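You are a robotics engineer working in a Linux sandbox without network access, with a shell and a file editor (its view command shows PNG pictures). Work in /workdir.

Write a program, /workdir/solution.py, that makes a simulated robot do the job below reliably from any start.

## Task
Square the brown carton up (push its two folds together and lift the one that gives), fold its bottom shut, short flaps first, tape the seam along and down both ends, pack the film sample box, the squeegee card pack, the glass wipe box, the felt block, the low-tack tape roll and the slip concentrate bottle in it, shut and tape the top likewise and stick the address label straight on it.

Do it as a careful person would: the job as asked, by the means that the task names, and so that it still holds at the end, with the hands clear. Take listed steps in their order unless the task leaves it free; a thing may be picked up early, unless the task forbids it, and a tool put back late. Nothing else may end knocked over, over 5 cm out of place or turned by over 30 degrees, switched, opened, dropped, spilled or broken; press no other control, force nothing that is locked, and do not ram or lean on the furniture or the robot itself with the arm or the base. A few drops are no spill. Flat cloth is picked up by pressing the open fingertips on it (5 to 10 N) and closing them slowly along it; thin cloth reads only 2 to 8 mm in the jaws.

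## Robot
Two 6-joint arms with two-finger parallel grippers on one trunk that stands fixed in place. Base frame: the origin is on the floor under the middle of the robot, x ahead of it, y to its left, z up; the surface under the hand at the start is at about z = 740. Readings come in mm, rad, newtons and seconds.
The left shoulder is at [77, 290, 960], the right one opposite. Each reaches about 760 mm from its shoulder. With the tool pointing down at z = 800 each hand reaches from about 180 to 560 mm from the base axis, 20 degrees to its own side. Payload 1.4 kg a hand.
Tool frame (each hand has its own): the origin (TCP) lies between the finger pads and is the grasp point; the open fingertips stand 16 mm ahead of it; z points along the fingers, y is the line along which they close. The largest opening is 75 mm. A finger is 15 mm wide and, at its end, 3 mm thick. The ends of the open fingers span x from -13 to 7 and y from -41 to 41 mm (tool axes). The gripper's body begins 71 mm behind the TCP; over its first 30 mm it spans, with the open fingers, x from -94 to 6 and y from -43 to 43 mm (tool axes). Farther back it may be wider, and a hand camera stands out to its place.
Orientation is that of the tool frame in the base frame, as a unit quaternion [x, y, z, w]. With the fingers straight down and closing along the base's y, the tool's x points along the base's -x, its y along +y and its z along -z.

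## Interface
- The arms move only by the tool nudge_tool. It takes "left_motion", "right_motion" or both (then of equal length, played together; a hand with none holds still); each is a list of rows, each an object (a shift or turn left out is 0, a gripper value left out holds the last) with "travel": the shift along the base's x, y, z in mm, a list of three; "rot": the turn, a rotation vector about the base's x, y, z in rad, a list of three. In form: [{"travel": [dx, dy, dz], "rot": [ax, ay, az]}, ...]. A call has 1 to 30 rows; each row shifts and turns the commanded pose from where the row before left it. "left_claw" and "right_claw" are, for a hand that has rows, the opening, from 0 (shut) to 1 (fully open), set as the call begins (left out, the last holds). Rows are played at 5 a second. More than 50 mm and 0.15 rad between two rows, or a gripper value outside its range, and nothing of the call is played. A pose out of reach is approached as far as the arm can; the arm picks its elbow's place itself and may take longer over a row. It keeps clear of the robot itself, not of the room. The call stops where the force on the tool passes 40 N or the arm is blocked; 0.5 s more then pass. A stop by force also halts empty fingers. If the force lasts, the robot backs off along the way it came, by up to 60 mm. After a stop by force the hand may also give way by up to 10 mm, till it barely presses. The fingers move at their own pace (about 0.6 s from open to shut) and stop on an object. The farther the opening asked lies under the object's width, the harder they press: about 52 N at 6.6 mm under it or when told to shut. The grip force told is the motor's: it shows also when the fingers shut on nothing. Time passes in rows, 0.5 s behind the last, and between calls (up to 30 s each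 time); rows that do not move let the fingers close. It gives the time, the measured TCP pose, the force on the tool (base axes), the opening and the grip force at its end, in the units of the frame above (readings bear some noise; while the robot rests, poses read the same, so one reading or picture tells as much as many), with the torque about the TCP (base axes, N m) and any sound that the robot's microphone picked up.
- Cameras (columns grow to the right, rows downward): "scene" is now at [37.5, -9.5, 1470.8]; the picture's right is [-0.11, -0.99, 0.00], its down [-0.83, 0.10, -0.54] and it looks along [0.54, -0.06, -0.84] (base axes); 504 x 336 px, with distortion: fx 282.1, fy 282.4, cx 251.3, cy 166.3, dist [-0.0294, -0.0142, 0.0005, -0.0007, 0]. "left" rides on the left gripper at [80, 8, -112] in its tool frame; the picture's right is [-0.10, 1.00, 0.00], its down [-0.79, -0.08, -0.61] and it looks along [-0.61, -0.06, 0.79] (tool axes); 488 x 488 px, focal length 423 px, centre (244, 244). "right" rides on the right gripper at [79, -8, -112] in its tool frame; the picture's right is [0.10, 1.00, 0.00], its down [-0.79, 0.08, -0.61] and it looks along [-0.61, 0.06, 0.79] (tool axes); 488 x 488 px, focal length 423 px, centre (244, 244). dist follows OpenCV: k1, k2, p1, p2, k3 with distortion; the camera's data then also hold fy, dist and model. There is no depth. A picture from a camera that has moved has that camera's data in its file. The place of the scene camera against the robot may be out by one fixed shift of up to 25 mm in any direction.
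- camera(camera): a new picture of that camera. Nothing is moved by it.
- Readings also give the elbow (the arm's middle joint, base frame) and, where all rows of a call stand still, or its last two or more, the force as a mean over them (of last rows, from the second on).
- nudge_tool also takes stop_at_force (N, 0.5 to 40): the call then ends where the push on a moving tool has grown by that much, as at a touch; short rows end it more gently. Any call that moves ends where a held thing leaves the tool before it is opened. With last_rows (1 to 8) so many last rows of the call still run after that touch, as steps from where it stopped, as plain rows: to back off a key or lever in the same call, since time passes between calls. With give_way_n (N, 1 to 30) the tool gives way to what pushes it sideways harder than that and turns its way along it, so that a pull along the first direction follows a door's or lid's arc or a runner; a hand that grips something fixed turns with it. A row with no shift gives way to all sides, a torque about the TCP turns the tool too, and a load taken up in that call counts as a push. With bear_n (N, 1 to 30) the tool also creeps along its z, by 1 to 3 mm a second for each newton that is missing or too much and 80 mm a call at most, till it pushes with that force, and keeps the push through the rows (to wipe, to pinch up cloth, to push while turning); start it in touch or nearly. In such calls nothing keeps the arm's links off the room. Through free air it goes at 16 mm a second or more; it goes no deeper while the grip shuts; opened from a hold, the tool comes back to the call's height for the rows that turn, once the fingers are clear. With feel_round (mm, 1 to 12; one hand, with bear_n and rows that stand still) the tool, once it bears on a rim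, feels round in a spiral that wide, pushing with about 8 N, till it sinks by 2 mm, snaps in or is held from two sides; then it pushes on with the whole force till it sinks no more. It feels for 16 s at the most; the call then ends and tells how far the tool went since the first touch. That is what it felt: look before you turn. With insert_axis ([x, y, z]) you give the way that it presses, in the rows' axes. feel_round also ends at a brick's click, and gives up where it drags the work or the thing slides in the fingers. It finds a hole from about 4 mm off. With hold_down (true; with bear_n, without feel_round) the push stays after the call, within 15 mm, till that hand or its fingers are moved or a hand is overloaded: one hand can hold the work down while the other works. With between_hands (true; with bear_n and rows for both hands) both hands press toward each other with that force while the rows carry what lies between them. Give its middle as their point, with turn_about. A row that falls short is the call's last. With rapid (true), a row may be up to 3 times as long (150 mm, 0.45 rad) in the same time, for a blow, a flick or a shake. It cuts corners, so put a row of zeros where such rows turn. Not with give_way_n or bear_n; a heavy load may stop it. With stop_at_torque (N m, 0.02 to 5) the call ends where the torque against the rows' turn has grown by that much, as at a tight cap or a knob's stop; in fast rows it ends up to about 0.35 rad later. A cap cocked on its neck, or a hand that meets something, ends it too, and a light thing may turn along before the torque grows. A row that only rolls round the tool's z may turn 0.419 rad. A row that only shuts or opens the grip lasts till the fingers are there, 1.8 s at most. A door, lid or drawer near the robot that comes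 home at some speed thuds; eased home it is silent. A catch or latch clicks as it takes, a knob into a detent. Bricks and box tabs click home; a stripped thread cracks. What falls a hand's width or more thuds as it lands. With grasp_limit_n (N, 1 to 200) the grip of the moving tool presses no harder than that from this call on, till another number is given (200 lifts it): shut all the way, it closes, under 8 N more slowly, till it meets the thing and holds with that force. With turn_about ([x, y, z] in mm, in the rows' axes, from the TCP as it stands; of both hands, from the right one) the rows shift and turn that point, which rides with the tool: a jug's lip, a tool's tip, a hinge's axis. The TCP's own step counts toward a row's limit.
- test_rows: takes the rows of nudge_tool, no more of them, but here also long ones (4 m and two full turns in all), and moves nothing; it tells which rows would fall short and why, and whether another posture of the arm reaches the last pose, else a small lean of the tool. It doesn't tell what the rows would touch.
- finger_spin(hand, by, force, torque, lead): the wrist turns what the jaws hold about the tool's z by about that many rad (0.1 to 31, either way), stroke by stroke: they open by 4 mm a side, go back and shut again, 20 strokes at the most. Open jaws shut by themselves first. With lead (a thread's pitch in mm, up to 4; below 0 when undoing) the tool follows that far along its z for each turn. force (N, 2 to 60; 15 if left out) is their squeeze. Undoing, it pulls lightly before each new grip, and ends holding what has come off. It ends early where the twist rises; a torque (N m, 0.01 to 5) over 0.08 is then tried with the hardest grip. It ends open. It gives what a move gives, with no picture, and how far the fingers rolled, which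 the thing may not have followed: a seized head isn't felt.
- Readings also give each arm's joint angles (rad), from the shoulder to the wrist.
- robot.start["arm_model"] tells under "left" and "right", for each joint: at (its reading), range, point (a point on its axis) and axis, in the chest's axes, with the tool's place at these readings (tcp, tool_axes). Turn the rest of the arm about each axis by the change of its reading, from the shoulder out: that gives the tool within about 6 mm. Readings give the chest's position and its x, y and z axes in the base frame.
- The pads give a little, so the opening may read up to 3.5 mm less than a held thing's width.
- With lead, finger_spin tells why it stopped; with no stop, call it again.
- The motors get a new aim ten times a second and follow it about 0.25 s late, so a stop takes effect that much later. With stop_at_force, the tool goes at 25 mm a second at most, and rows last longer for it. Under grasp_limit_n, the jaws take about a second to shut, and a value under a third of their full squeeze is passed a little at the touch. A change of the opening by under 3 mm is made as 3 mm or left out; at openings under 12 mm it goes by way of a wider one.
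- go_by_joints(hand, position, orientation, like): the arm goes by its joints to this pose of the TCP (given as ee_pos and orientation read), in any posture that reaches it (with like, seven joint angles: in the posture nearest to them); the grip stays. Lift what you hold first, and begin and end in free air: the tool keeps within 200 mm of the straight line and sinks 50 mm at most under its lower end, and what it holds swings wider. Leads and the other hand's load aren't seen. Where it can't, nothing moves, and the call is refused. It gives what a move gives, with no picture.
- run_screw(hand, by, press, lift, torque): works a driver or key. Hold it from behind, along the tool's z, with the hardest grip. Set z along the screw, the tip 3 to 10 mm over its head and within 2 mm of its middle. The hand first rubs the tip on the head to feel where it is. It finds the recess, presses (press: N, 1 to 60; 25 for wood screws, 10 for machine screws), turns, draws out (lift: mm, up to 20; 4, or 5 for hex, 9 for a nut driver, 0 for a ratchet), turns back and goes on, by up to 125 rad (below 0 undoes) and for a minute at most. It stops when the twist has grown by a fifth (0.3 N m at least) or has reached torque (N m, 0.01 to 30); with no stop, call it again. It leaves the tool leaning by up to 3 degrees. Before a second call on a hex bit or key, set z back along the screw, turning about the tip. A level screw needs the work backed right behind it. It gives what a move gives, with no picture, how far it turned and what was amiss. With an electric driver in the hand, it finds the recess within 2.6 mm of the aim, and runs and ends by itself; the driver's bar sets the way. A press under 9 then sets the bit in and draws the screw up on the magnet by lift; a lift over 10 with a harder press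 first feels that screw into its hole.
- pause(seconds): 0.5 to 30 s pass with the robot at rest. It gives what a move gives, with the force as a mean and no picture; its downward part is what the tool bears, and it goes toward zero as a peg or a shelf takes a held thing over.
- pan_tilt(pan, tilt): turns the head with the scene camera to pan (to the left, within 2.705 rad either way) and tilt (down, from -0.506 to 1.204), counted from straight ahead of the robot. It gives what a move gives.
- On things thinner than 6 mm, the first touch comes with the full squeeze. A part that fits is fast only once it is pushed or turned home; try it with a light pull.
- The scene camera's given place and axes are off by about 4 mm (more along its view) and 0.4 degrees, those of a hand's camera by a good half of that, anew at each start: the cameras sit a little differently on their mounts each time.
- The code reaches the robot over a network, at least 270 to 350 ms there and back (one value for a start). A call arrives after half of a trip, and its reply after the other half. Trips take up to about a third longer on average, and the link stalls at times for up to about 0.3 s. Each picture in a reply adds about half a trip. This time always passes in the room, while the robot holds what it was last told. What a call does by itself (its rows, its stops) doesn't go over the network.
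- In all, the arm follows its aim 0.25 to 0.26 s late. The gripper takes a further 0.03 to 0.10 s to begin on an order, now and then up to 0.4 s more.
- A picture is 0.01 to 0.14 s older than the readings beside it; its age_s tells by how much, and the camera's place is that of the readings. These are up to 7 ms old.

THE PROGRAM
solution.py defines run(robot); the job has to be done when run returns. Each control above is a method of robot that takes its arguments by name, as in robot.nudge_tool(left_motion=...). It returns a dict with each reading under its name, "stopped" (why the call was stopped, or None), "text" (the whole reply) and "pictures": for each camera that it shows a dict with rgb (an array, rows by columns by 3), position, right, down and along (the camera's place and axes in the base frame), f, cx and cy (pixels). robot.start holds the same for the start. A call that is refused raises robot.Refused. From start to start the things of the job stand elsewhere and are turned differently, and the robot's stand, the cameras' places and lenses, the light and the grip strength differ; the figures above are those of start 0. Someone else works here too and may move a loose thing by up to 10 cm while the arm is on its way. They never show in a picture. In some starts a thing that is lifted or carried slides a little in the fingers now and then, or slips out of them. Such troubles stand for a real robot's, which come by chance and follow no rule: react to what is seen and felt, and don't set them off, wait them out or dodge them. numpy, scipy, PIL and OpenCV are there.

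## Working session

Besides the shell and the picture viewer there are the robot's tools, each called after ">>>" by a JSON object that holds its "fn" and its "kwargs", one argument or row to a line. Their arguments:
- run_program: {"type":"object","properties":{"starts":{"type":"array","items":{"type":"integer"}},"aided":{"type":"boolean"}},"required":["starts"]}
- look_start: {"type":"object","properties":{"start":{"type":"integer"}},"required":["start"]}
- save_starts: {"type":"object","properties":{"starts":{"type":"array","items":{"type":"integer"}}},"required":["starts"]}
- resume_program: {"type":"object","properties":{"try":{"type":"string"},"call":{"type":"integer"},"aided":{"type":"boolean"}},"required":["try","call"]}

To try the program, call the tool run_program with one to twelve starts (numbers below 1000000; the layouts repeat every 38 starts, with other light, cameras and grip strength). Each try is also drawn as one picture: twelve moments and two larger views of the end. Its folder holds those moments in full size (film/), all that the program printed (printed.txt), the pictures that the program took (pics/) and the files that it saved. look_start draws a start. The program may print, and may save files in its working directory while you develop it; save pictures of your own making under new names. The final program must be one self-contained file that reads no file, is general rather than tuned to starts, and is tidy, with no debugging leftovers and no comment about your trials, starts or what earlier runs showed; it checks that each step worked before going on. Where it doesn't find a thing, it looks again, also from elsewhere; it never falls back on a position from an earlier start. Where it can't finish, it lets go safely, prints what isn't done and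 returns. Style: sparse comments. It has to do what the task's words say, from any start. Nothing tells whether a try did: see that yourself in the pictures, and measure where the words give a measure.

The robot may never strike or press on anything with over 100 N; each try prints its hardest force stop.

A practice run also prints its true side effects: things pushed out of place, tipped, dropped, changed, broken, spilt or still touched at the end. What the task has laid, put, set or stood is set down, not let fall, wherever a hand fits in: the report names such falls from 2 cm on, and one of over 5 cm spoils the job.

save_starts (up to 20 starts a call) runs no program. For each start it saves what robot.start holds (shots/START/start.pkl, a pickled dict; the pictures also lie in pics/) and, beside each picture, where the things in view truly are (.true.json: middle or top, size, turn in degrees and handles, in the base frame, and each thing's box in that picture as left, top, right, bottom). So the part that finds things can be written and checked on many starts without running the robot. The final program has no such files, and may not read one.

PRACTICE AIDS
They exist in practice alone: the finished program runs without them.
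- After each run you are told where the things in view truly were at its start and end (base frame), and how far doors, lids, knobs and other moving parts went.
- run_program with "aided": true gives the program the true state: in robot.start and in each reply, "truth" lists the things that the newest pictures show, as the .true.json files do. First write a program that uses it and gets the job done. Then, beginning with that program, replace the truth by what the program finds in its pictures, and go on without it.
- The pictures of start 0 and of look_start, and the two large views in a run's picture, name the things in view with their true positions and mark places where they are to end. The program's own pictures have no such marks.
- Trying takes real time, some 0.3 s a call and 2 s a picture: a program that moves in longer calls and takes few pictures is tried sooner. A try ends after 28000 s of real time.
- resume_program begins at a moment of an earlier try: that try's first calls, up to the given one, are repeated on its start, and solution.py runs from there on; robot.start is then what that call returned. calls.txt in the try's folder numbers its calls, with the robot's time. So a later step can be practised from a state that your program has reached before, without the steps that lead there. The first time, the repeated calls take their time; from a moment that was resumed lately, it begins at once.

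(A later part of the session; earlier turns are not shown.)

View /workdir/v/a.png

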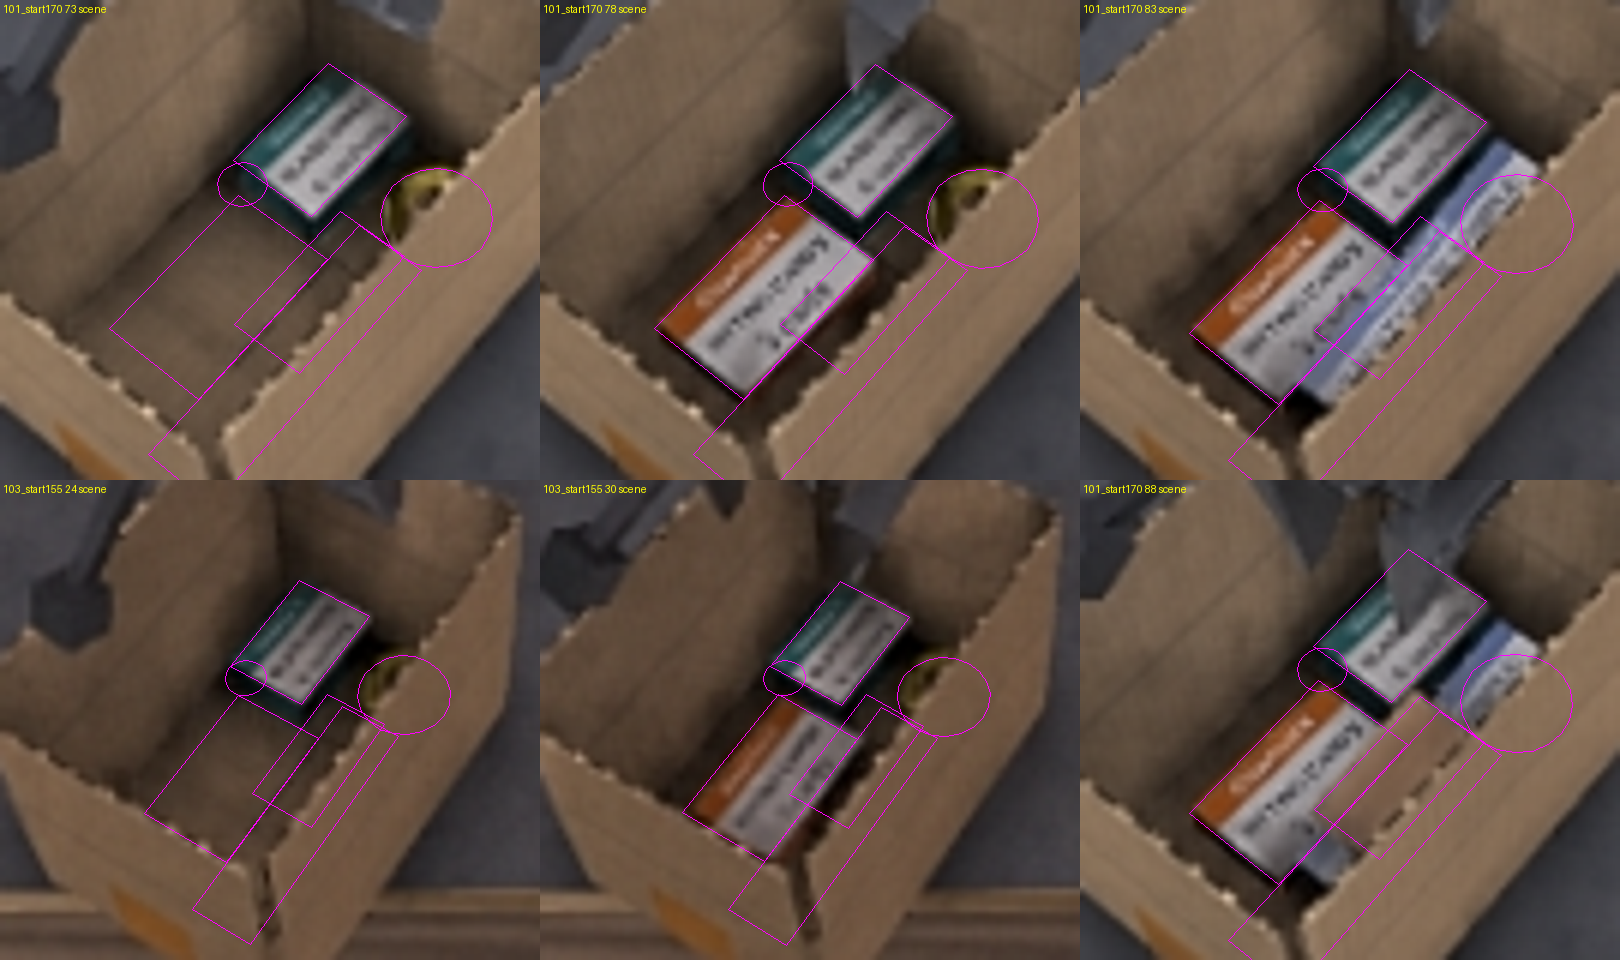

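```bash
cd /workdir; export OMP_NUM_THREADS=1; grep -n "film" runs/101_start170/log.txt | head; python3 - <<'E'
import pickle
from PIL import Image, ImageDraw
o=Image.new('RGB',(488*3,488*2))
for i,(r,n) in enumerate((('101_start170',79),('101_start170',81),('101_start170',80),('101_start173',92),('101_start173',94),('101_start170',78))):
    d=pickle.load(open('/workdir/runs/%s/v%03d.pkl'%(r,n),'rb')); im=Image.fromarray(d['rgb']); ImageDraw.Draw(im).text((3,3),'%s %d'%(r,n),fill=(255,255,0)); o.paste(im,(488*(i%3),488*(i//3)))
o.save('/workdir/v/a.png')
E
grep -n "def read_flaps" -A26 src/find.py; grep -n "def good_colours" -A12 src/find.py
```

```text
7:   stock v29 film  1.82 [460 240] 
16:   clearing film sample box [459.6 240.1]
17:   shift film sample box (0, 0, np.float64(12.0)) [459.6 240.1] -> [328.4 474.3]
20:   clearing film sample box [458.5 242.9]
21:   shift film sample box (0, 0, np.float64(12.0)) [458.5 242.9] -> [328.4 474.3]
211:CK film sample box 880s call +406 cpu 98
80:def read_flaps(view, own, box, keys):
81-    """The angles of these flaps at which the borders between the carton's boards best follow the picture's edges."""
82-    left, top, wide, high = cv2.boundingRect(view.paint(corners_of(box.moved(box.pose, flaps={key: -0.3 for key in keys}).prisms()), 4).astype(np.uint8))
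83-    window = np.s_[top:top + high, left:left + wide]
84-    rays, clear, own = view.rays(view.pixels()[window]).reshape(-1, 3), view.open[window], own[window]
85-    colour = view.balanced[window] / np.median(view.light[window][own >= 0.4 * own.max()])
86-    down, across = (np.linalg.norm(ndimage.gaussian_filter(colour, (0.8, 0.8, 0), order), axis=-1) for order in ((1, 0, 0), (0, 1, 0)))
87-    slope = np.hypot(down, across) + 1e-6
88-    sharp = ramp(slope - ndimage.median_filter(slope, 9), 0, 0.05)
89-    down, across = ((g / slope * sharp - 0.2) * clear for g in (down, across))
90-    plain = 0.25 * (own * ramp(colour.max(-1), 0.5, 0.75) - 0.9 - 0.7 * sharp) * clear
91-
92-    def depth(solid):
93-        return cast(view.pose[:3, 3], rays, [cuboid(*solid)])[0].reshape(high, wide)
94-    angles = {key: np.radians(range(-10, 101 if key[0] in SHORT else 91, 5)) for key in keys}
95-    layers = {key: [depth(box.moved(box.pose, flaps={key: a}).flap(*key)) for a in angles[key]] for key in keys}
96-    fixed = [np.full((high, wide), 1e5)] + [depth(solid) for solid in box.solids(but=keys)]
97-    ground, board = np.min(fixed, 0), np.argmin(fixed, 0) + len(keys) + 1
98-
99-    def score(picks):
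100-        nearest = np.argmin([ground] + [layers[key][k] for key, k in picks.items()], 0)
101-        ids = np.where(nearest > 0, nearest, board).astype(np.uint8)
102-        edges = ((ids[1:] != ids[:-1]) * (down[1:] + down[:-1])).sum() + ((ids[:, 1:] != ids[:, :-1]) * (across[:, 1:] + across[:, :-1])).sum()
103-        faces = plain[(nearest > 0) & (cv2.morphologyEx(ids, cv2.MORPH_GRADIENT, np.ones((3, 3))) == 0)].sum()
104-        return edges / 2 + faces - 15 * sum(min(abs(angles[key][k] - box.flaps[key]), 0.6) for key, k in picks.items())
105-    picks = {key: int(np.argmin(abs(angles[key] - box.flaps[key]))) for key in keys}
106-    for key in keys * 2:
159:def good_colours(view, good, point):
160-    hue = view.coloured(*good.hue)
161-    own = np.maximum(hue, view.white() if good.printed else ndimage.binary_fill_holes(hue > 0.5))
162-    return cv2.morphologyEx(own.astype(np.float32), cv2.MORPH_CLOSE, np.ones((int(3 + 4 * zoom(view, point)),) * 2))
163-
164-
165-def spot_good(view, good, free):
166-    """The pose on the table in which a good fits the picture, or None; the good takes on the way of lying that fits best."""
167-    def shape(x):
168-        return good.shape(level(*x))
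169-    found, before = [], good.rest
170-    for blob, rest in itertools.product(blobs(view.coloured(*good.hue) * free, 12)[:3], good.rests):
171-        good.lie(rest)
```

View /workdir/v/a.png

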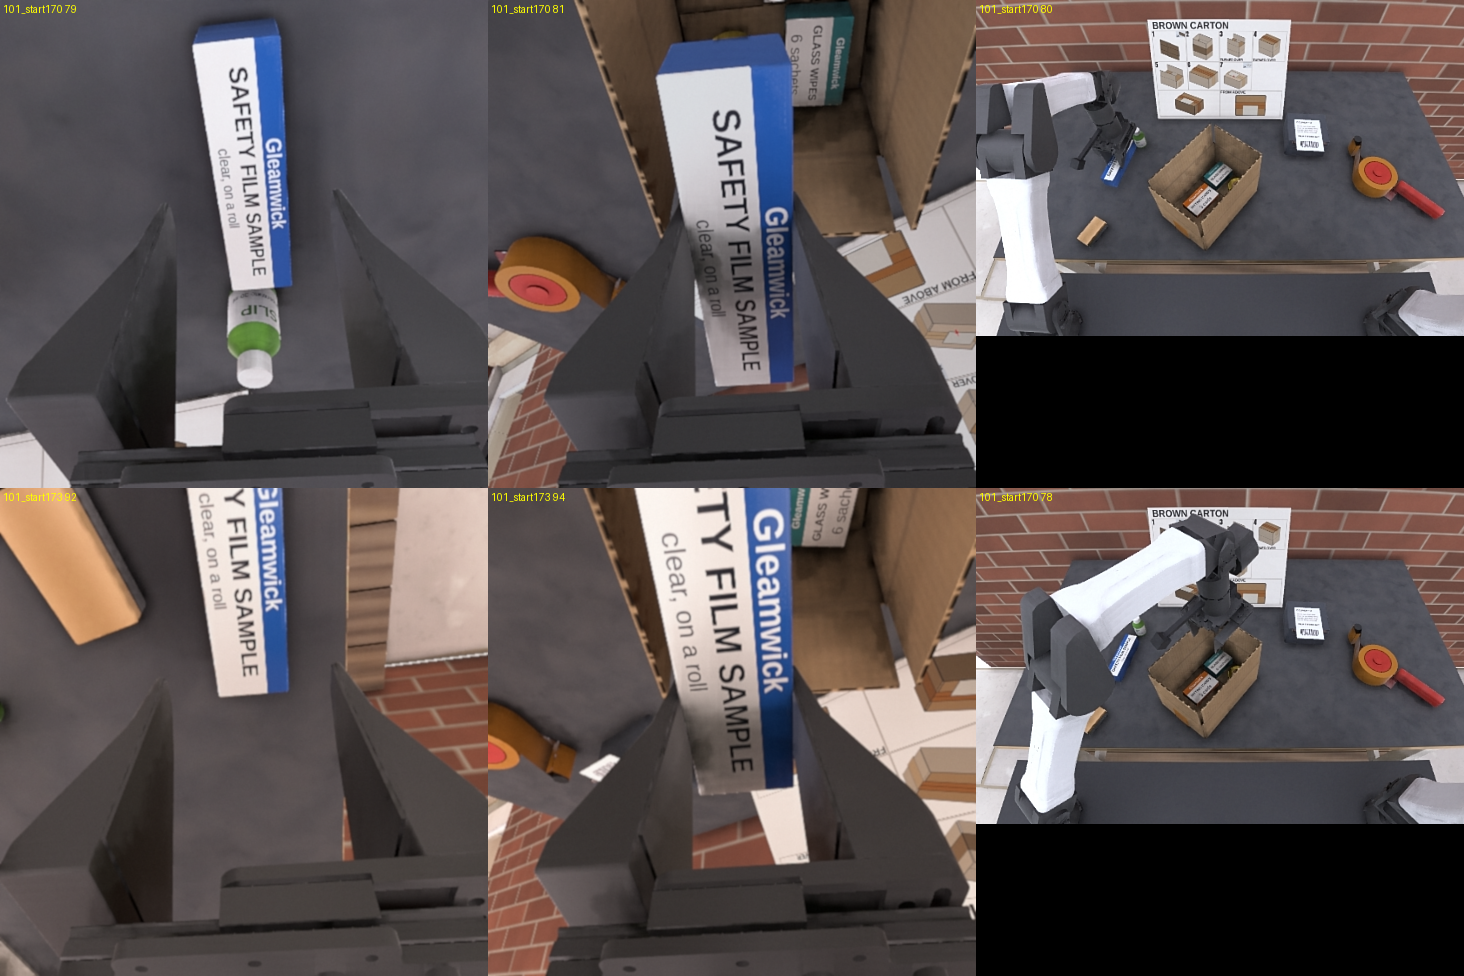

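```bash
cd /workdir; cat src/dev.py | head -80; wc -l src/*.py; cat tools/final.sh; cat tools/e
```

```text
import time, json, sys, pickle
np.set_printoptions(precision=1, suppress=True, linewidth=200)
T0 = time.time()
QUIET = [False]
def _log(self, hands):
    L = self.last
    for h in hands:
        if QUIET[0]: break
        T = self.at(h); a = self.aim(h)
        print('  [%.1f] %s p%s e%s r%s F%s w%.1f' % (L['time_s'], h[0], T[:3, 3].round(0).astype(int), (T[:3, 3] - a[:3, 3]).round(1), np.degrees(rotvec(T @ inv(a))).round(0).astype(int), self.push(h), L[h + '_width']))
    extra = [l for l in L['text'].split('\n') if not any(l.startswith(k) for k in ('time_s', 'left_', 'right_', 'chest', 'head pan', 'left joints', 'right joints'))]
    extra = [l for l in extra if l and not l.startswith('stops so far')]
    if VERBOSE[0] > 1: print('RAW', ' '.join('%s lead %s F%s' % (h[0], (self.arm[h].sent[:3, 3] - self.reading(h)[:3, 3]).round(), L[h + '_contact_force']) for h in SIDES))
    for h, arm in self.arm.items():
        T = things(L); arm.__dict__.setdefault('rel', None)
        if not arm.taken or not len(arm.holds): arm.rel = None; continue
        c = [(norm(vec(*x['centre']) - self.at(h)[:3, 3]), n) for n, x in T.items() if 'centre' in x and (n == 'red tape gun' if h == 'right' else n in [g.name for g in all_goods()])]
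        if c and min(c)[0] < 110:
            x = T[min(c)[1]]; p = apply(inv(self.at(h)), apply(GAUGE[0], x['centre']))
            if arm.rel is not None and norm(p - arm.rel) > 3.5: print('   INHAND [%.1f]' % L['time_s'], min(c)[1][:8], arm.rel.round(), '->', p.round(), 'w%.1f' % self.width(h))
            if arm.rel is None or norm(p - arm.rel) > 3.5: arm.rel = p
    if L['stopped'] or extra: print('   >> [%.1f]' % L['time_s'], ' / '.join(extra)[:300])
Bot.log = _log
GAUGE = [np.eye(4)]
def things(r):
    t = r.get('truth') or []
    t = t['things'] if isinstance(t, dict) else t
    return {x['name']: x for x in t}
def snap(b, cam='scene', note='', show='carton'):
    r = b.robot.camera(camera=cam)
    T = things(r); o = []
    for n, x in T.items():
        if any(k in n for k in show.split(',')) and 'inside' not in n:
            n = n.replace('brown carton ', '').replace(' flap', '').replace('bottom', 'B').replace('top', 'T')
            if 'now' in x: o.append('%s %d' % (n, x['now']) + (' c%s' % [int(a) for a in x['centre']] if 'wall' in n else ''))
            else: o.append('%s %s y%d t%d' % (n, [int(a) for a in x['centre']], x['yaw'], x['tilt']))
    print('SNAP', cam, note, 'wall %.0f' % (time.time() - T0), '; '.join(o))
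    return r
NCALL = [0]
class Counted:
    def __init__(s, r): s.r = r; s.start = r.start; s.Refused = r.Refused
    def __getattr__(s, n):
        f = getattr(s.r, n)
        def g(**k):
            NCALL[0] += 1
            return f(**k)
        return g
def devbot(robot, start=None):
    import os
    robot = Counted(robot)
    b = Bot(robot); S = robot.start
    if robot.start['time_s'] > 0:
        import glob
        c = []
        for f in glob.glob('/workdir/ck/%s_*.pkl' % start):
            t, x = map(float, os.path.basename(f)[:-4].split('_')[1:3])
            if -0.3 < S['time_s'] - t < 1.6 and abs(x - S['left_ee_pos'][0]) < 1.5: c.append((-os.path.getmtime(f), f))
        key = min(c)[1][9:]
        b.arm, b.memo = pickle.load(open('/workdir/' + key, 'rb'))
        b.arm = {h: Arm.__new__(Arm) for h in SIDES} if False else {h: _arm(d) for h, d in b.arm.items()}
    else:
        b.memo = {}
        S = pickle.load(open('/workdir/v/skew.pkl', 'rb'))
        for h in SIDES:
            b.arm[h].skew = S[str(start), h]; b.resync(h)
    b.start = start; b.solids = b.memo.setdefault('solids', {})
    return b
def _arm(d):
    a = Arm.__new__(Arm); a.opening, a.holds = 0.0, np.zeros((0, 4)); a.__dict__.update(d); return a
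def ck(b, note=''):
    L = b.last
    pickle.dump(({h: a.__dict__ for h, a in b.arm.items()}, b.memo), open('/workdir/ck/%s_%.1f_%.1f.pkl' % (b.start, L['time_s'], L['left_ee_pos'][0]), 'wb'))
    print('CK', note, L['time_s'], 'call +%d' % NCALL[0])
def tip(p, R): return pose(np.asarray(p, float) - R @ vec(0, 0, 16), R)
def live(b, keys='wall'):
    T = things(b.last); o = []
    for n, x in T.items():
        if any(k in n for k in keys.split(',')) and 'inside' not in n:
    29 src/base0.py
   344 src/bot.py
    89 src/cam.py
   226 src/dev.py
   182 src/find.py
   262 src/fold.py
   144 src/geom.py
   196 src/job.py
   170 src/label.py
     5 src/main.py
   349 src/pack.py
   122 src/plan.py
   139 src/room.py
   186 src/see.py
    81 src/shapes.py
   318 src/sight.py
   170 src/square.py
   342 src/tape.py
    91 src/turn.py
  3445 total
#!/bin/bash
# builds the self-contained program
cd /workdir; cat $(cat src/ORDER) src/main.py | grep -v '#DEV' > solution.py
python3 -m pyflakes solution.py 2>/dev/null; python3 -c "import ast;ast.parse(open('/workdir/solution.py').read())"; wc -l solution.py
#!/bin/bash
cd /workdir; (cat tools/ed.py; cat) | python3 - && tools/mk.sh ${1:-exp/full.py}
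```

```bash
cd /workdir; cat src/pack.py
```

```text
# ---------------------------------------------------------------- packing

class Good:
    """A thing to pack. Its pose is the middle of its underside, x along its long side; its colour begins at the height grey."""

    def __init__(self, name, hue, printed, *rests, grey=0.0):
        self.name, self.hue, self.printed, self.rests, self.grey = name, hue, printed, rests, grey
        self.pose = None
        self.lie(rests[0])

    def lie(self, rest):
        """Take on a way of lying: its size, its slot on the carton's floor, and its grip as lean, place along and height of the fingertips."""
        size, slot, grip = self.rest = rest
        self.size, self.slot, self.grip = vec(*size), vec(*slot), grip
        self.is_round, self.wide = size[0] == size[1], min(size[1] + 22, 75)

    def grips(self):
        length, _, height = self.size
        low = itertools.product((0, -10, -20, 20, 32, 42, 48), [0] if length < 80 else [0, -0.25 * length], [max(7, height / 3)])
        return [self.grip, *low] + [(56, 0, 42)] * int(height > 60)

    def solid(self, P=None):
        half = self.size / 2
        return block(self.pose if P is None else P, (-half[0], -half[1], 0), (half[0], half[1], self.size[2]))

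    def body(self):
        return beads([self.solid(np.eye(4))], 18)

    def hand(self, kind):
        """Balls that fill the open hand at a grip and above it."""
        return np.concatenate([placed(T, hand_balls('left', self.wide)) for T in (grip_on(*kind), hover(grip_on(*kind)))])

    def shape(self, P):
        x, y, height = self.size * (0.5, 0.5, 1)
        return [drum(P, x, 0, height) if self.is_round else cuboid(*block(P, (-x, -y, self.grey), (x, y, height)))]


class Bottle(Good):
    def shape(self, P):
        radius, length = self.size.min() / 2, self.size.max()
        B = P if self.is_round else P @ pose((-length / 2, 0, radius), rot(EY, math.pi / 2))
        return [drum(B, radius, 0, 50), drum(B, 10.5, 50, length)]


def all_goods():
    """In packing order."""
    return [Good('glass wipe box', (180, 16, 0.25), True, ((70, 48, 28), (70, 23, 0), (35, -8, 8)), ((70, 28, 48), (70, 34, 0), (35, -8, 24))),
            Good('low-tack tape roll', (50, 7, 0.35), False, ((52, 52, 19), (74, -31, 0), (35, -5, 7))),
            Good('squeegee card pack', (22, 6, 0.4), True, ((88, 54, 18), (-18, 20, 0), (8, 30, 6))),
            Good('film sample box', (219, 12, 0.33), True, ((140, 36, 36), (-33, -29, 0), (0, 34, 21))),
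            Good('felt block', (33, 5, 0.25), False, ((70, 36, 24), (-2, -28, 36), (0, 4, 8)), grey=16),
            Bottle('slip concentrate bottle', (95, 20, 0.25), True, ((34, 34, 71), (0, 19, 18), (0, 0, 24)), ((71, 34, 34), (-5, 19, 18), (0, 3, 8)))]


def grip_on(lean, along, height):
    return pointed((along, 0, height), leaning(0, rad(lean), math.pi))


def hover(T):
    return shifted(T, 8 * EZ - 62 * T[:3, 2])


class Packing:
    def place_good(self, good, P):
        good.pose = P
        self.bot.solids[good.name] = [good.solid()]

    def find_good(self, good, h):
        """Look at a good from close by; True if it lies about where it was thought to."""
        before = place_of(good.pose)
        x = self.confirm(h, good.name, lambda x: good.shape(level(*x)), lambda view: good_colours(view, good, good.pose[:3, 3]),
                         before, (8, 8, 1e-3 if good.is_round else 0.1))
        if x is not None:
            self.place_good(good, level(*x))
        return x is not None and norm((x - before) * (1, 1, 60)) < 15

    def waiting(self):
        return [good for good in self.goods if good.name not in self.done]

    def besides(self, *names):
        return [solid for name, group in self.bot.solids.items() if name not in names for solid in group]

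    def without_goods(self):
        return self.supposing(self.box, [good.name for good in self.goods])

    def best_grip(self, good, kinds=None, G=None):
        """How best to take a good that lies at G with the left hand: a score, its frame for that grip, and the grip."""
        G, best = good.pose if G is None else G, (-100, None, None)
        outward = heading_of(G[:3, 3] - foot('left')) - heading_of(G[:3, 0])
        turns = outward + np.radians([0, 25, -25, 50, -50, 80, -80]) if good.is_round else (0, math.pi)
        for turn, kind in itertools.product(turns, kinds or good.grips()):
            P = G @ pose(R=rot(EZ, turn))
            T, cost = P @ grip_on(*kind), 0.1 * abs(kind[0]) + 0.05 * abs(kind[1]) + abs(wrap(turn - outward))
            if 14 - cost > best[0] and solve_arm('left', T)[1] > -0.03:
                score = self.bot.merit('left', [T, hover(T), shifted(T, 40 * EZ)], 14, skip=['arm', 'table', good.name], opening=good.wide)
                best = max(best, (score - cost, P, kind), key=rating)
        return best

    def holding(self, good):
        return abs(self.bot.width('left') - good.size[1] + 1.5) < 5

    def take(self, good, P, kind):
        """Grasp and lift a good; False if it has been moved meanwhile or is not in the fingers."""
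        b, grip = self.bot, grip_on(*kind)
        self.alone('left', hover(P @ grip), claw={'left': good.wide})
        b.settle('left', within=2)
        before = good.pose
        if not self.find_good(good, 'left'):
            return False
        T = good.pose @ inv(before) @ P @ grip
        b.move(left=shifted(T, (good.size[2] + 8 - kind[2]) * EZ), speed=80)
        b.settle('left', within=2, tries=2)
        stop = b.move(left=T, speed=50)
        if not stop and norm(b.error('left')) < 9:
            b.settle('left', within=2.5, tries=1)
            b.move(claw={'left': 0}, rest=4, grasp_limit_n=25)
        self.note('gripped w%.1f' % b.width('left')) #DEV
        if not self.holding(good):
            b.move(claw={'left': good.wide}, rest=2)
            b.move(left=[shifted(T, (good.size[2] + 8 - kind[2]) * EZ), hover(T)], speed=90)
            return False
        del b.solids[good.name]
        b.arm['left'].grasp(0.6, np.zeros(3), placed(inv(grip), good.body()), good.wide)
        b.move(left=shifted(T, 40 * EZ), speed=90)
        return True

    def let_go(self, good, P):
        self.bot.arm['left'].release()
        self.bot.move(claw={'left': good.size[1] + 8}, rest=2)
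        self.place_good(good, P)

    def access(self, good):
        """Balls that fill the room which the hand needs at a good."""
        with self.without_goods():
            _, P, kind = self.best_grip(good)
        return np.zeros((0, 4)) if P is None else placed(P, good.hand(kind))

    def free_spots(self, good):
        """Places on the table for a good, out of the carton's way and if possible out of the way to the other goods."""
        fixed, body = self.besides(*[other.name for other in self.goods]), good.body()[:, :3]
        needed = np.concatenate([self.zone] + [self.access(other) for other in self.waiting() if other is not good])
        for reach, bearing, turn in itertools.product(range(270, 675, 25), range(-27, 75, 5), (0, 30, -30)):
            P = pose(foot('left') + reach * rot(EZ, rad(bearing)) @ EX, rot(EZ, rad(bearing + turn)))
            solid, points = good.solid(P), apply(P, body)
            room = min(self.on_table(points), 20)
            if room > 0 and self.off_work([solid]) > 6 and distances(points, fixed).min() > 28:
                hindrance = np.clip(8 - (distances(needed[:, :3], [solid]) - needed[:, 3]).min(), 0, 25)
                yield room - 0.6 * hindrance - 0.05 * abs(turn) + 5e-4 * good.grip[0] * reach, P

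    def lane(self, good, aside):
        """Places on the table along which a good can slide to where the left hand can take it, or else just aside."""
        start, origin = good.pose[:3, 3], np.array((20, 12))
        grid = start + 20.0 * np.stack(np.meshgrid(np.arange(-20, 12), np.arange(-12, 32), [0], indexing='ij'), -1)[:, :, 0]
        body = grid[:, :, None] + beads([good.solid()], 20)[:, :3] - start
        room = distances(body, self.besides(good.name)).min(-1) - 10
        fixed = distances(body, self.besides(*[other.name for other in self.goods])).min(-1) - 10
        reach = [np.linalg.norm(grid - foot(h), axis=-1) for h in SIDES]
        edge = np.minimum(body[..., :2] - self.bounds[0], self.bounds[1] - body[..., :2]).min((-1, -2))
        toll = 1 + np.clip(25 - room, 0, 40) ** 2 / 60 + 30 * (np.minimum(*reach) > 725)
        toll[(fixed < min(5, fixed[tuple(origin)] - 1)) | (edge < min(15, edge[tuple(origin)] - 1))] = 1e4
        cost, steps = np.full(toll.shape, 1e4), np.hypot(*np.mgrid[-1:2, -1:2])
        cost[tuple(origin)] = 0
        for _ in range(70):
            cost = np.minimum(cost, ndimage.grey_erosion(cost, structure=-steps, mode='nearest') + toll)
        ends = (reach[0] < 680) & (grid[..., 1] > self.pack_spot[1] + 110) if aside else reach[0] < 620
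        for cell in sorted(np.argwhere(ends & (cost < 1e4) & (cost > 4) & (room > 12)), key=lambda cell: cost[tuple(cell)])[:200]:
            G = shifted(good.pose, grid[tuple(cell)] - start)
            if self.off_work([good.solid(G)]) > 12 if aside else all(self.best_grip(good, G=shifted(G, k * EX))[0] > 3 for k in (15, 0)):
                cost, cells = np.pad(cost, 1, constant_values=1e5), []
                while (cell != origin).any():
                    cells.insert(0, grid[tuple(cell)])
                    cell = cell + np.unravel_index(np.argmin(cost[cell[0]:cell[0] + 3, cell[1]:cell[1] + 3] + steps), (3, 3)) - 1
                return cells
        return []

    def drags(self, good, aside=False):
        """Ways to draw a good along its lane with a fingertip on its top; they lose a point for each place left out."""
        b, lane = self.bot, self.lane(good, aside) if good.size[2] < good.size[0] else []
        for h, lean, roll, veer in itertools.product(SIDES, (35, 48, 60, 15), (180, 120, -120), (0, 20, -20)) if lane else []:
            onward = unit(lane[min(2, len(lane) - 1)] - good.pose[:3, 3])
            top = (good.size[2] + 3) * EZ - onward * (19 if good.is_round else 0.2 * good.size[1])
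            T, *path = (pointed(spot + top, leaning(heading_of(spot - foot(h)) + rad(veer), rad(lean), rad(roll))) for spot in [good.pose[:3, 3], *lane])
            if b.merit(h, [T, shifted(T, 35 * EZ)], skip=['arm', good.name], opening=0) > 2:
                path = list(itertools.takewhile(lambda U: b.merit(h, [U], skip=['arm', good.name], opening=0) > 0, path))
                if path:
                    yield len(path) - len(lane) - 3 * (h == 'right') - 0.01 * (abs(lean - 35) + abs(veer)), h, lean, roll, T, path

    def drag(self, good, aside=False):
        b = self.bot
        h, _, _, T, path = self.choose(self.drags(good, aside), 'reach the ' + good.name, -40)
        self.alone(h, shifted(T, 35 * EZ), claw={h: 0})
        before = good.pose[:3, 3]
        if not self.find_good(good, h):
            return
        off = good.pose[:3, 3] - before
        b.move(**{h: shifted(T, off + 12 * EZ)}, speed=60)
        b.settle(h)
        b.move(**{h: shifted(T, off)}, speed=30)
        b.move(press={h: -4.5 * EZ}, least=3)
        for k in range(0, len(path), 3):
            stop = b.move(**{h: [shifted(U, off * 0.7 ** (k + i)) for i, U in enumerate(path[k:k + 3])]}, speed=50)
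            self.note('dragged') #DEV
            if stop or b.error(h)[2] < -12 or norm(b.error(h)) > 25:
                break
        self.place_good(good, shifted(good.pose, (b.at(h)[:3, 3] - T[:3, 3] - off) * (1, 1, 0)))
        b.move(press={h: np.zeros(3)}, least=2)
        b.move(**{h: shifted(b.aim(h), 35 * EZ)}, speed=80)
        self.find_good(good, h)
        if distances(np.array(path)[:, :3, 3], [other.solid() for other in self.waiting() if other is not good]).min() < good.size[0] / 2 + 20:
            self.take_stock()

    def shifts(self, good, ready):
        """Ways to lift a good on to a free spot, grouped by the other goods that would have to go first."""
        others, spots = [other for other in self.waiting() if other is not good], list(self.free_spots(good))
        solids, groups = [other.solid() for other in others], collections.defaultdict(list)
        room, spots = np.array([spot[0] for spot in spots]), np.array([spot[1] for spot in spots]).reshape(-1, 4, 4)

        def reached(kind):
            return np.array([solve_arm('left', T)[1] > 0.05 for T in spots @ grip_on(*kind)], bool)
        apart, later, handy = gaps_to(solids, good.body(), spots) - 15, gaps_to(solids, good.hand(good.grip), spots) - 4, reached(good.grip)
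        if ready:
            room, spots, apart = room[handy], spots[handy], np.minimum(apart, later)[:, handy]
        else:
            room = room - 15 * ~(handy & (later > 2).all(0))
        for kind in good.grips():
            score, P, _ = self.best_grip(good, [kind])
            gaps = np.minimum(apart, gaps_to(solids, good.hand(kind), spots))
            if score < -6:
                with self.without_goods():
                    score, P, _ = self.best_grip(good, [kind])
                gaps = gaps if score < -6 else np.minimum(gaps, gaps_to(solids, good.hand(kind), P[None]) - 4)
            for k in np.flatnonzero(reached(kind)) if score >= -6 else []:
                hinder = tuple(other for other, gap in zip(others, gaps[:, k]) if gap < 2)
                groups[hinder].append((room[k] + score + 0.5 * gaps[gaps[:, k] >= 2, k].min(initial=15), (P, kind, spots[k])))
        return groups

    def plan_shifts(self, good, ready, later=()):
        """Moves that get a good to a free spot, or to one from which it can be packed, with those of the goods that hinder it first."""
        packing = {'packing': standing(*self.pack_spot, 'top').solids()}

        def rated(bound, way):
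            _, kind, Q = way
            with self.without_goods():
                room = self.bot.merit('left', [Q @ grip_on(*kind), hover(Q @ grip_on(*kind))], skip=['arm', 'table'], opening=good.wide, instead=packing)
                handy = room > 2 and (not ready or self.best_grip(good, [good.grip], Q)[0] > 2)
            return bound + 0.5 * min(room - 15, 0) if handy else -1e3
        groups, zone, places = self.shifts(good, ready), self.zone, [(other, other.pose) for other in self.waiting()]
        usable = [hinder for hinder in groups if len(hinder + later) <= 2 and not set(hinder) & set(later)]
        for hinder in sorted(usable, key=lambda hinder: 50 * len(hinder) - max(groups[hinder], key=rating)[0])[:4]:
            score, way = lazy_best(groups[hinder], rated, 200)
            if score <= -1e3:
                continue
            P, kind, Q = way
            self.zone = np.r_[zone, placed(P, good.hand(kind)), placed(Q, np.r_[good.body(), good.hand(kind), good.hand(good.grip if ready else kind)])]
            plans = []
            for other in hinder:
                plans.append(self.plan_shifts(other, False, (*later, good)))
                for moved, _, _, spot in plans[-1]:
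                    self.place_good(moved, spot)
            self.zone = zone
            for other, place in places:
                self.place_good(other, place)
            if all(plans):
                return sum(plans, []) + [(good, *way)]
        return []

    def shift_good(self, good, ready=False):
        b = self.bot
        with self.without_goods():
            graspable = self.best_grip(good)[0] >= -6
        plan = graspable and self.plan_shifts(good, ready)
        if not plan:
            return self.drag(good, aside=graspable and not ready)
        for moved, P, kind, Q in plan:
            print('   shift', moved.name, kind, moved.pose[:2, 3], '->', Q[:2, 3]) #DEV
            if ready and self.best_grip(good, [good.grip])[0] >= -3 or not self.take(moved, P, kind):
                return
            T = Q @ grip_on(*kind)
            b.travel(left=shifted(T, 40 * EZ))
            b.move(left=shifted(T, 12 * EZ), speed=80)
            b.settle('left', within=2, tries=1)
            b.move(left=T, speed=30)
            self.let_go(moved, Q)
            b.move(left=hover(T), speed=100)

    def floor(self):
        """Frame on the carton's floor, x along it and away from the left shoulder."""
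        B = self.box.pose
        x = B[:3, 0] * np.sign(B[:3, 0] @ (B[:3, 3] - foot('left')))
        return pose(apply(B, (0, 0, -RIM['left'])), np.column_stack([x, cross(EZ, x), EZ]))

    def way_in(self, good, K):
        """Tool poses from above the flaps down to the good's slot, each with the most room."""
        b = self.bot
        lean, along, height = good.grip
        spot = good.slot + (along, 0, height)
        cant = rot(EX, math.asin(np.sign(spot[1]) * max(0, abs(spot[1]) + good.size[1] / 2 - 42) / 80))
        path = [K @ pointed(spot + 3 * EZ, cant @ leaning(0, rad(lean), math.pi))]
        while apply(path[0], b.arm['left'].holds[:, :3])[:, 2].min() < TABLE + 205:
            def options():
                for dx, dy, tilt in itertools.product((0, -4, 4, -9, 9), (0, -0.25 * spot[1] * (len(path) > 2)), (0, -3, 3, 7)):
                    if len(path) > 1 or not tilt:
                        T = K @ pointed(spot + (dx, dy, 22), cant @ leaning(0, rad(lean + tilt), math.pi))
                        score = b.merit('left', [T], 18, skip=['arm', *[g.name for g in self.goods]], opening=good.size[1] + 8)
                        yield score - 0.05 * (abs(dx) + abs(tilt)), vec(dx, dy, 22), tilt, T
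            score, step, tilt, T = max(options(), key=rating)
            spot, lean = spot + step, lean + tilt
            path.insert(0, T)
        return path

    def pack(self, good):
        b = self.bot
        for _ in range(10):
            self.bring(self.pack_spot, 40)
            self.zone = beads(self.box.solids(), 30)
            score, P, kind = self.best_grip(good, [good.grip])
            if score < -3:
                self.shift_good(good, ready=True)
            elif self.take(good, P, kind):
                break
        else:
            raise Trouble('could not take the ' + good.name)
        self.survey()
        K = self.floor()
        path = self.way_in(good, K)
        b.travel(left=path[0])
        self.shot('carried', 'left') #DEV
        if self.stirred():
            raise Trouble('the carton has been moved')
        b.move(left=path[1:3], speed=60)
        b.settle('left', within=2)
        b.move(left=path[3:-2], speed=45)
        b.settle('left', within=2.5, tries=1)
        b.move(left=path[-2:], speed=30)
        self.note('in') #DEV
        if self.holding(good) and b.error('left')[2] > 9:
            path[-2:] = [shifted(T, -8 * K[:3, 0]) for T in path[-2:]]
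            b.move(left=[shifted(path[-2], 8 * K[:3, 0] + 5 * EZ), shifted(path[-2], 5 * EZ), path[-1]], speed=30)
            self.note('in again') #DEV
        if not self.holding(good) or b.error('left')[2] > 20:
            b.move(left=path[-2::-1], speed=60)
            raise Trouble('the %s has not got down to its place' % good.name)
        self.let_go(good, K @ pose(good.slot))
        b.move(left=path[-2::-1], speed=80)
        self.survey()
        for packed in self.goods if good is self.goods[-1] else []:
            b.solids.pop(packed.name, None)
```

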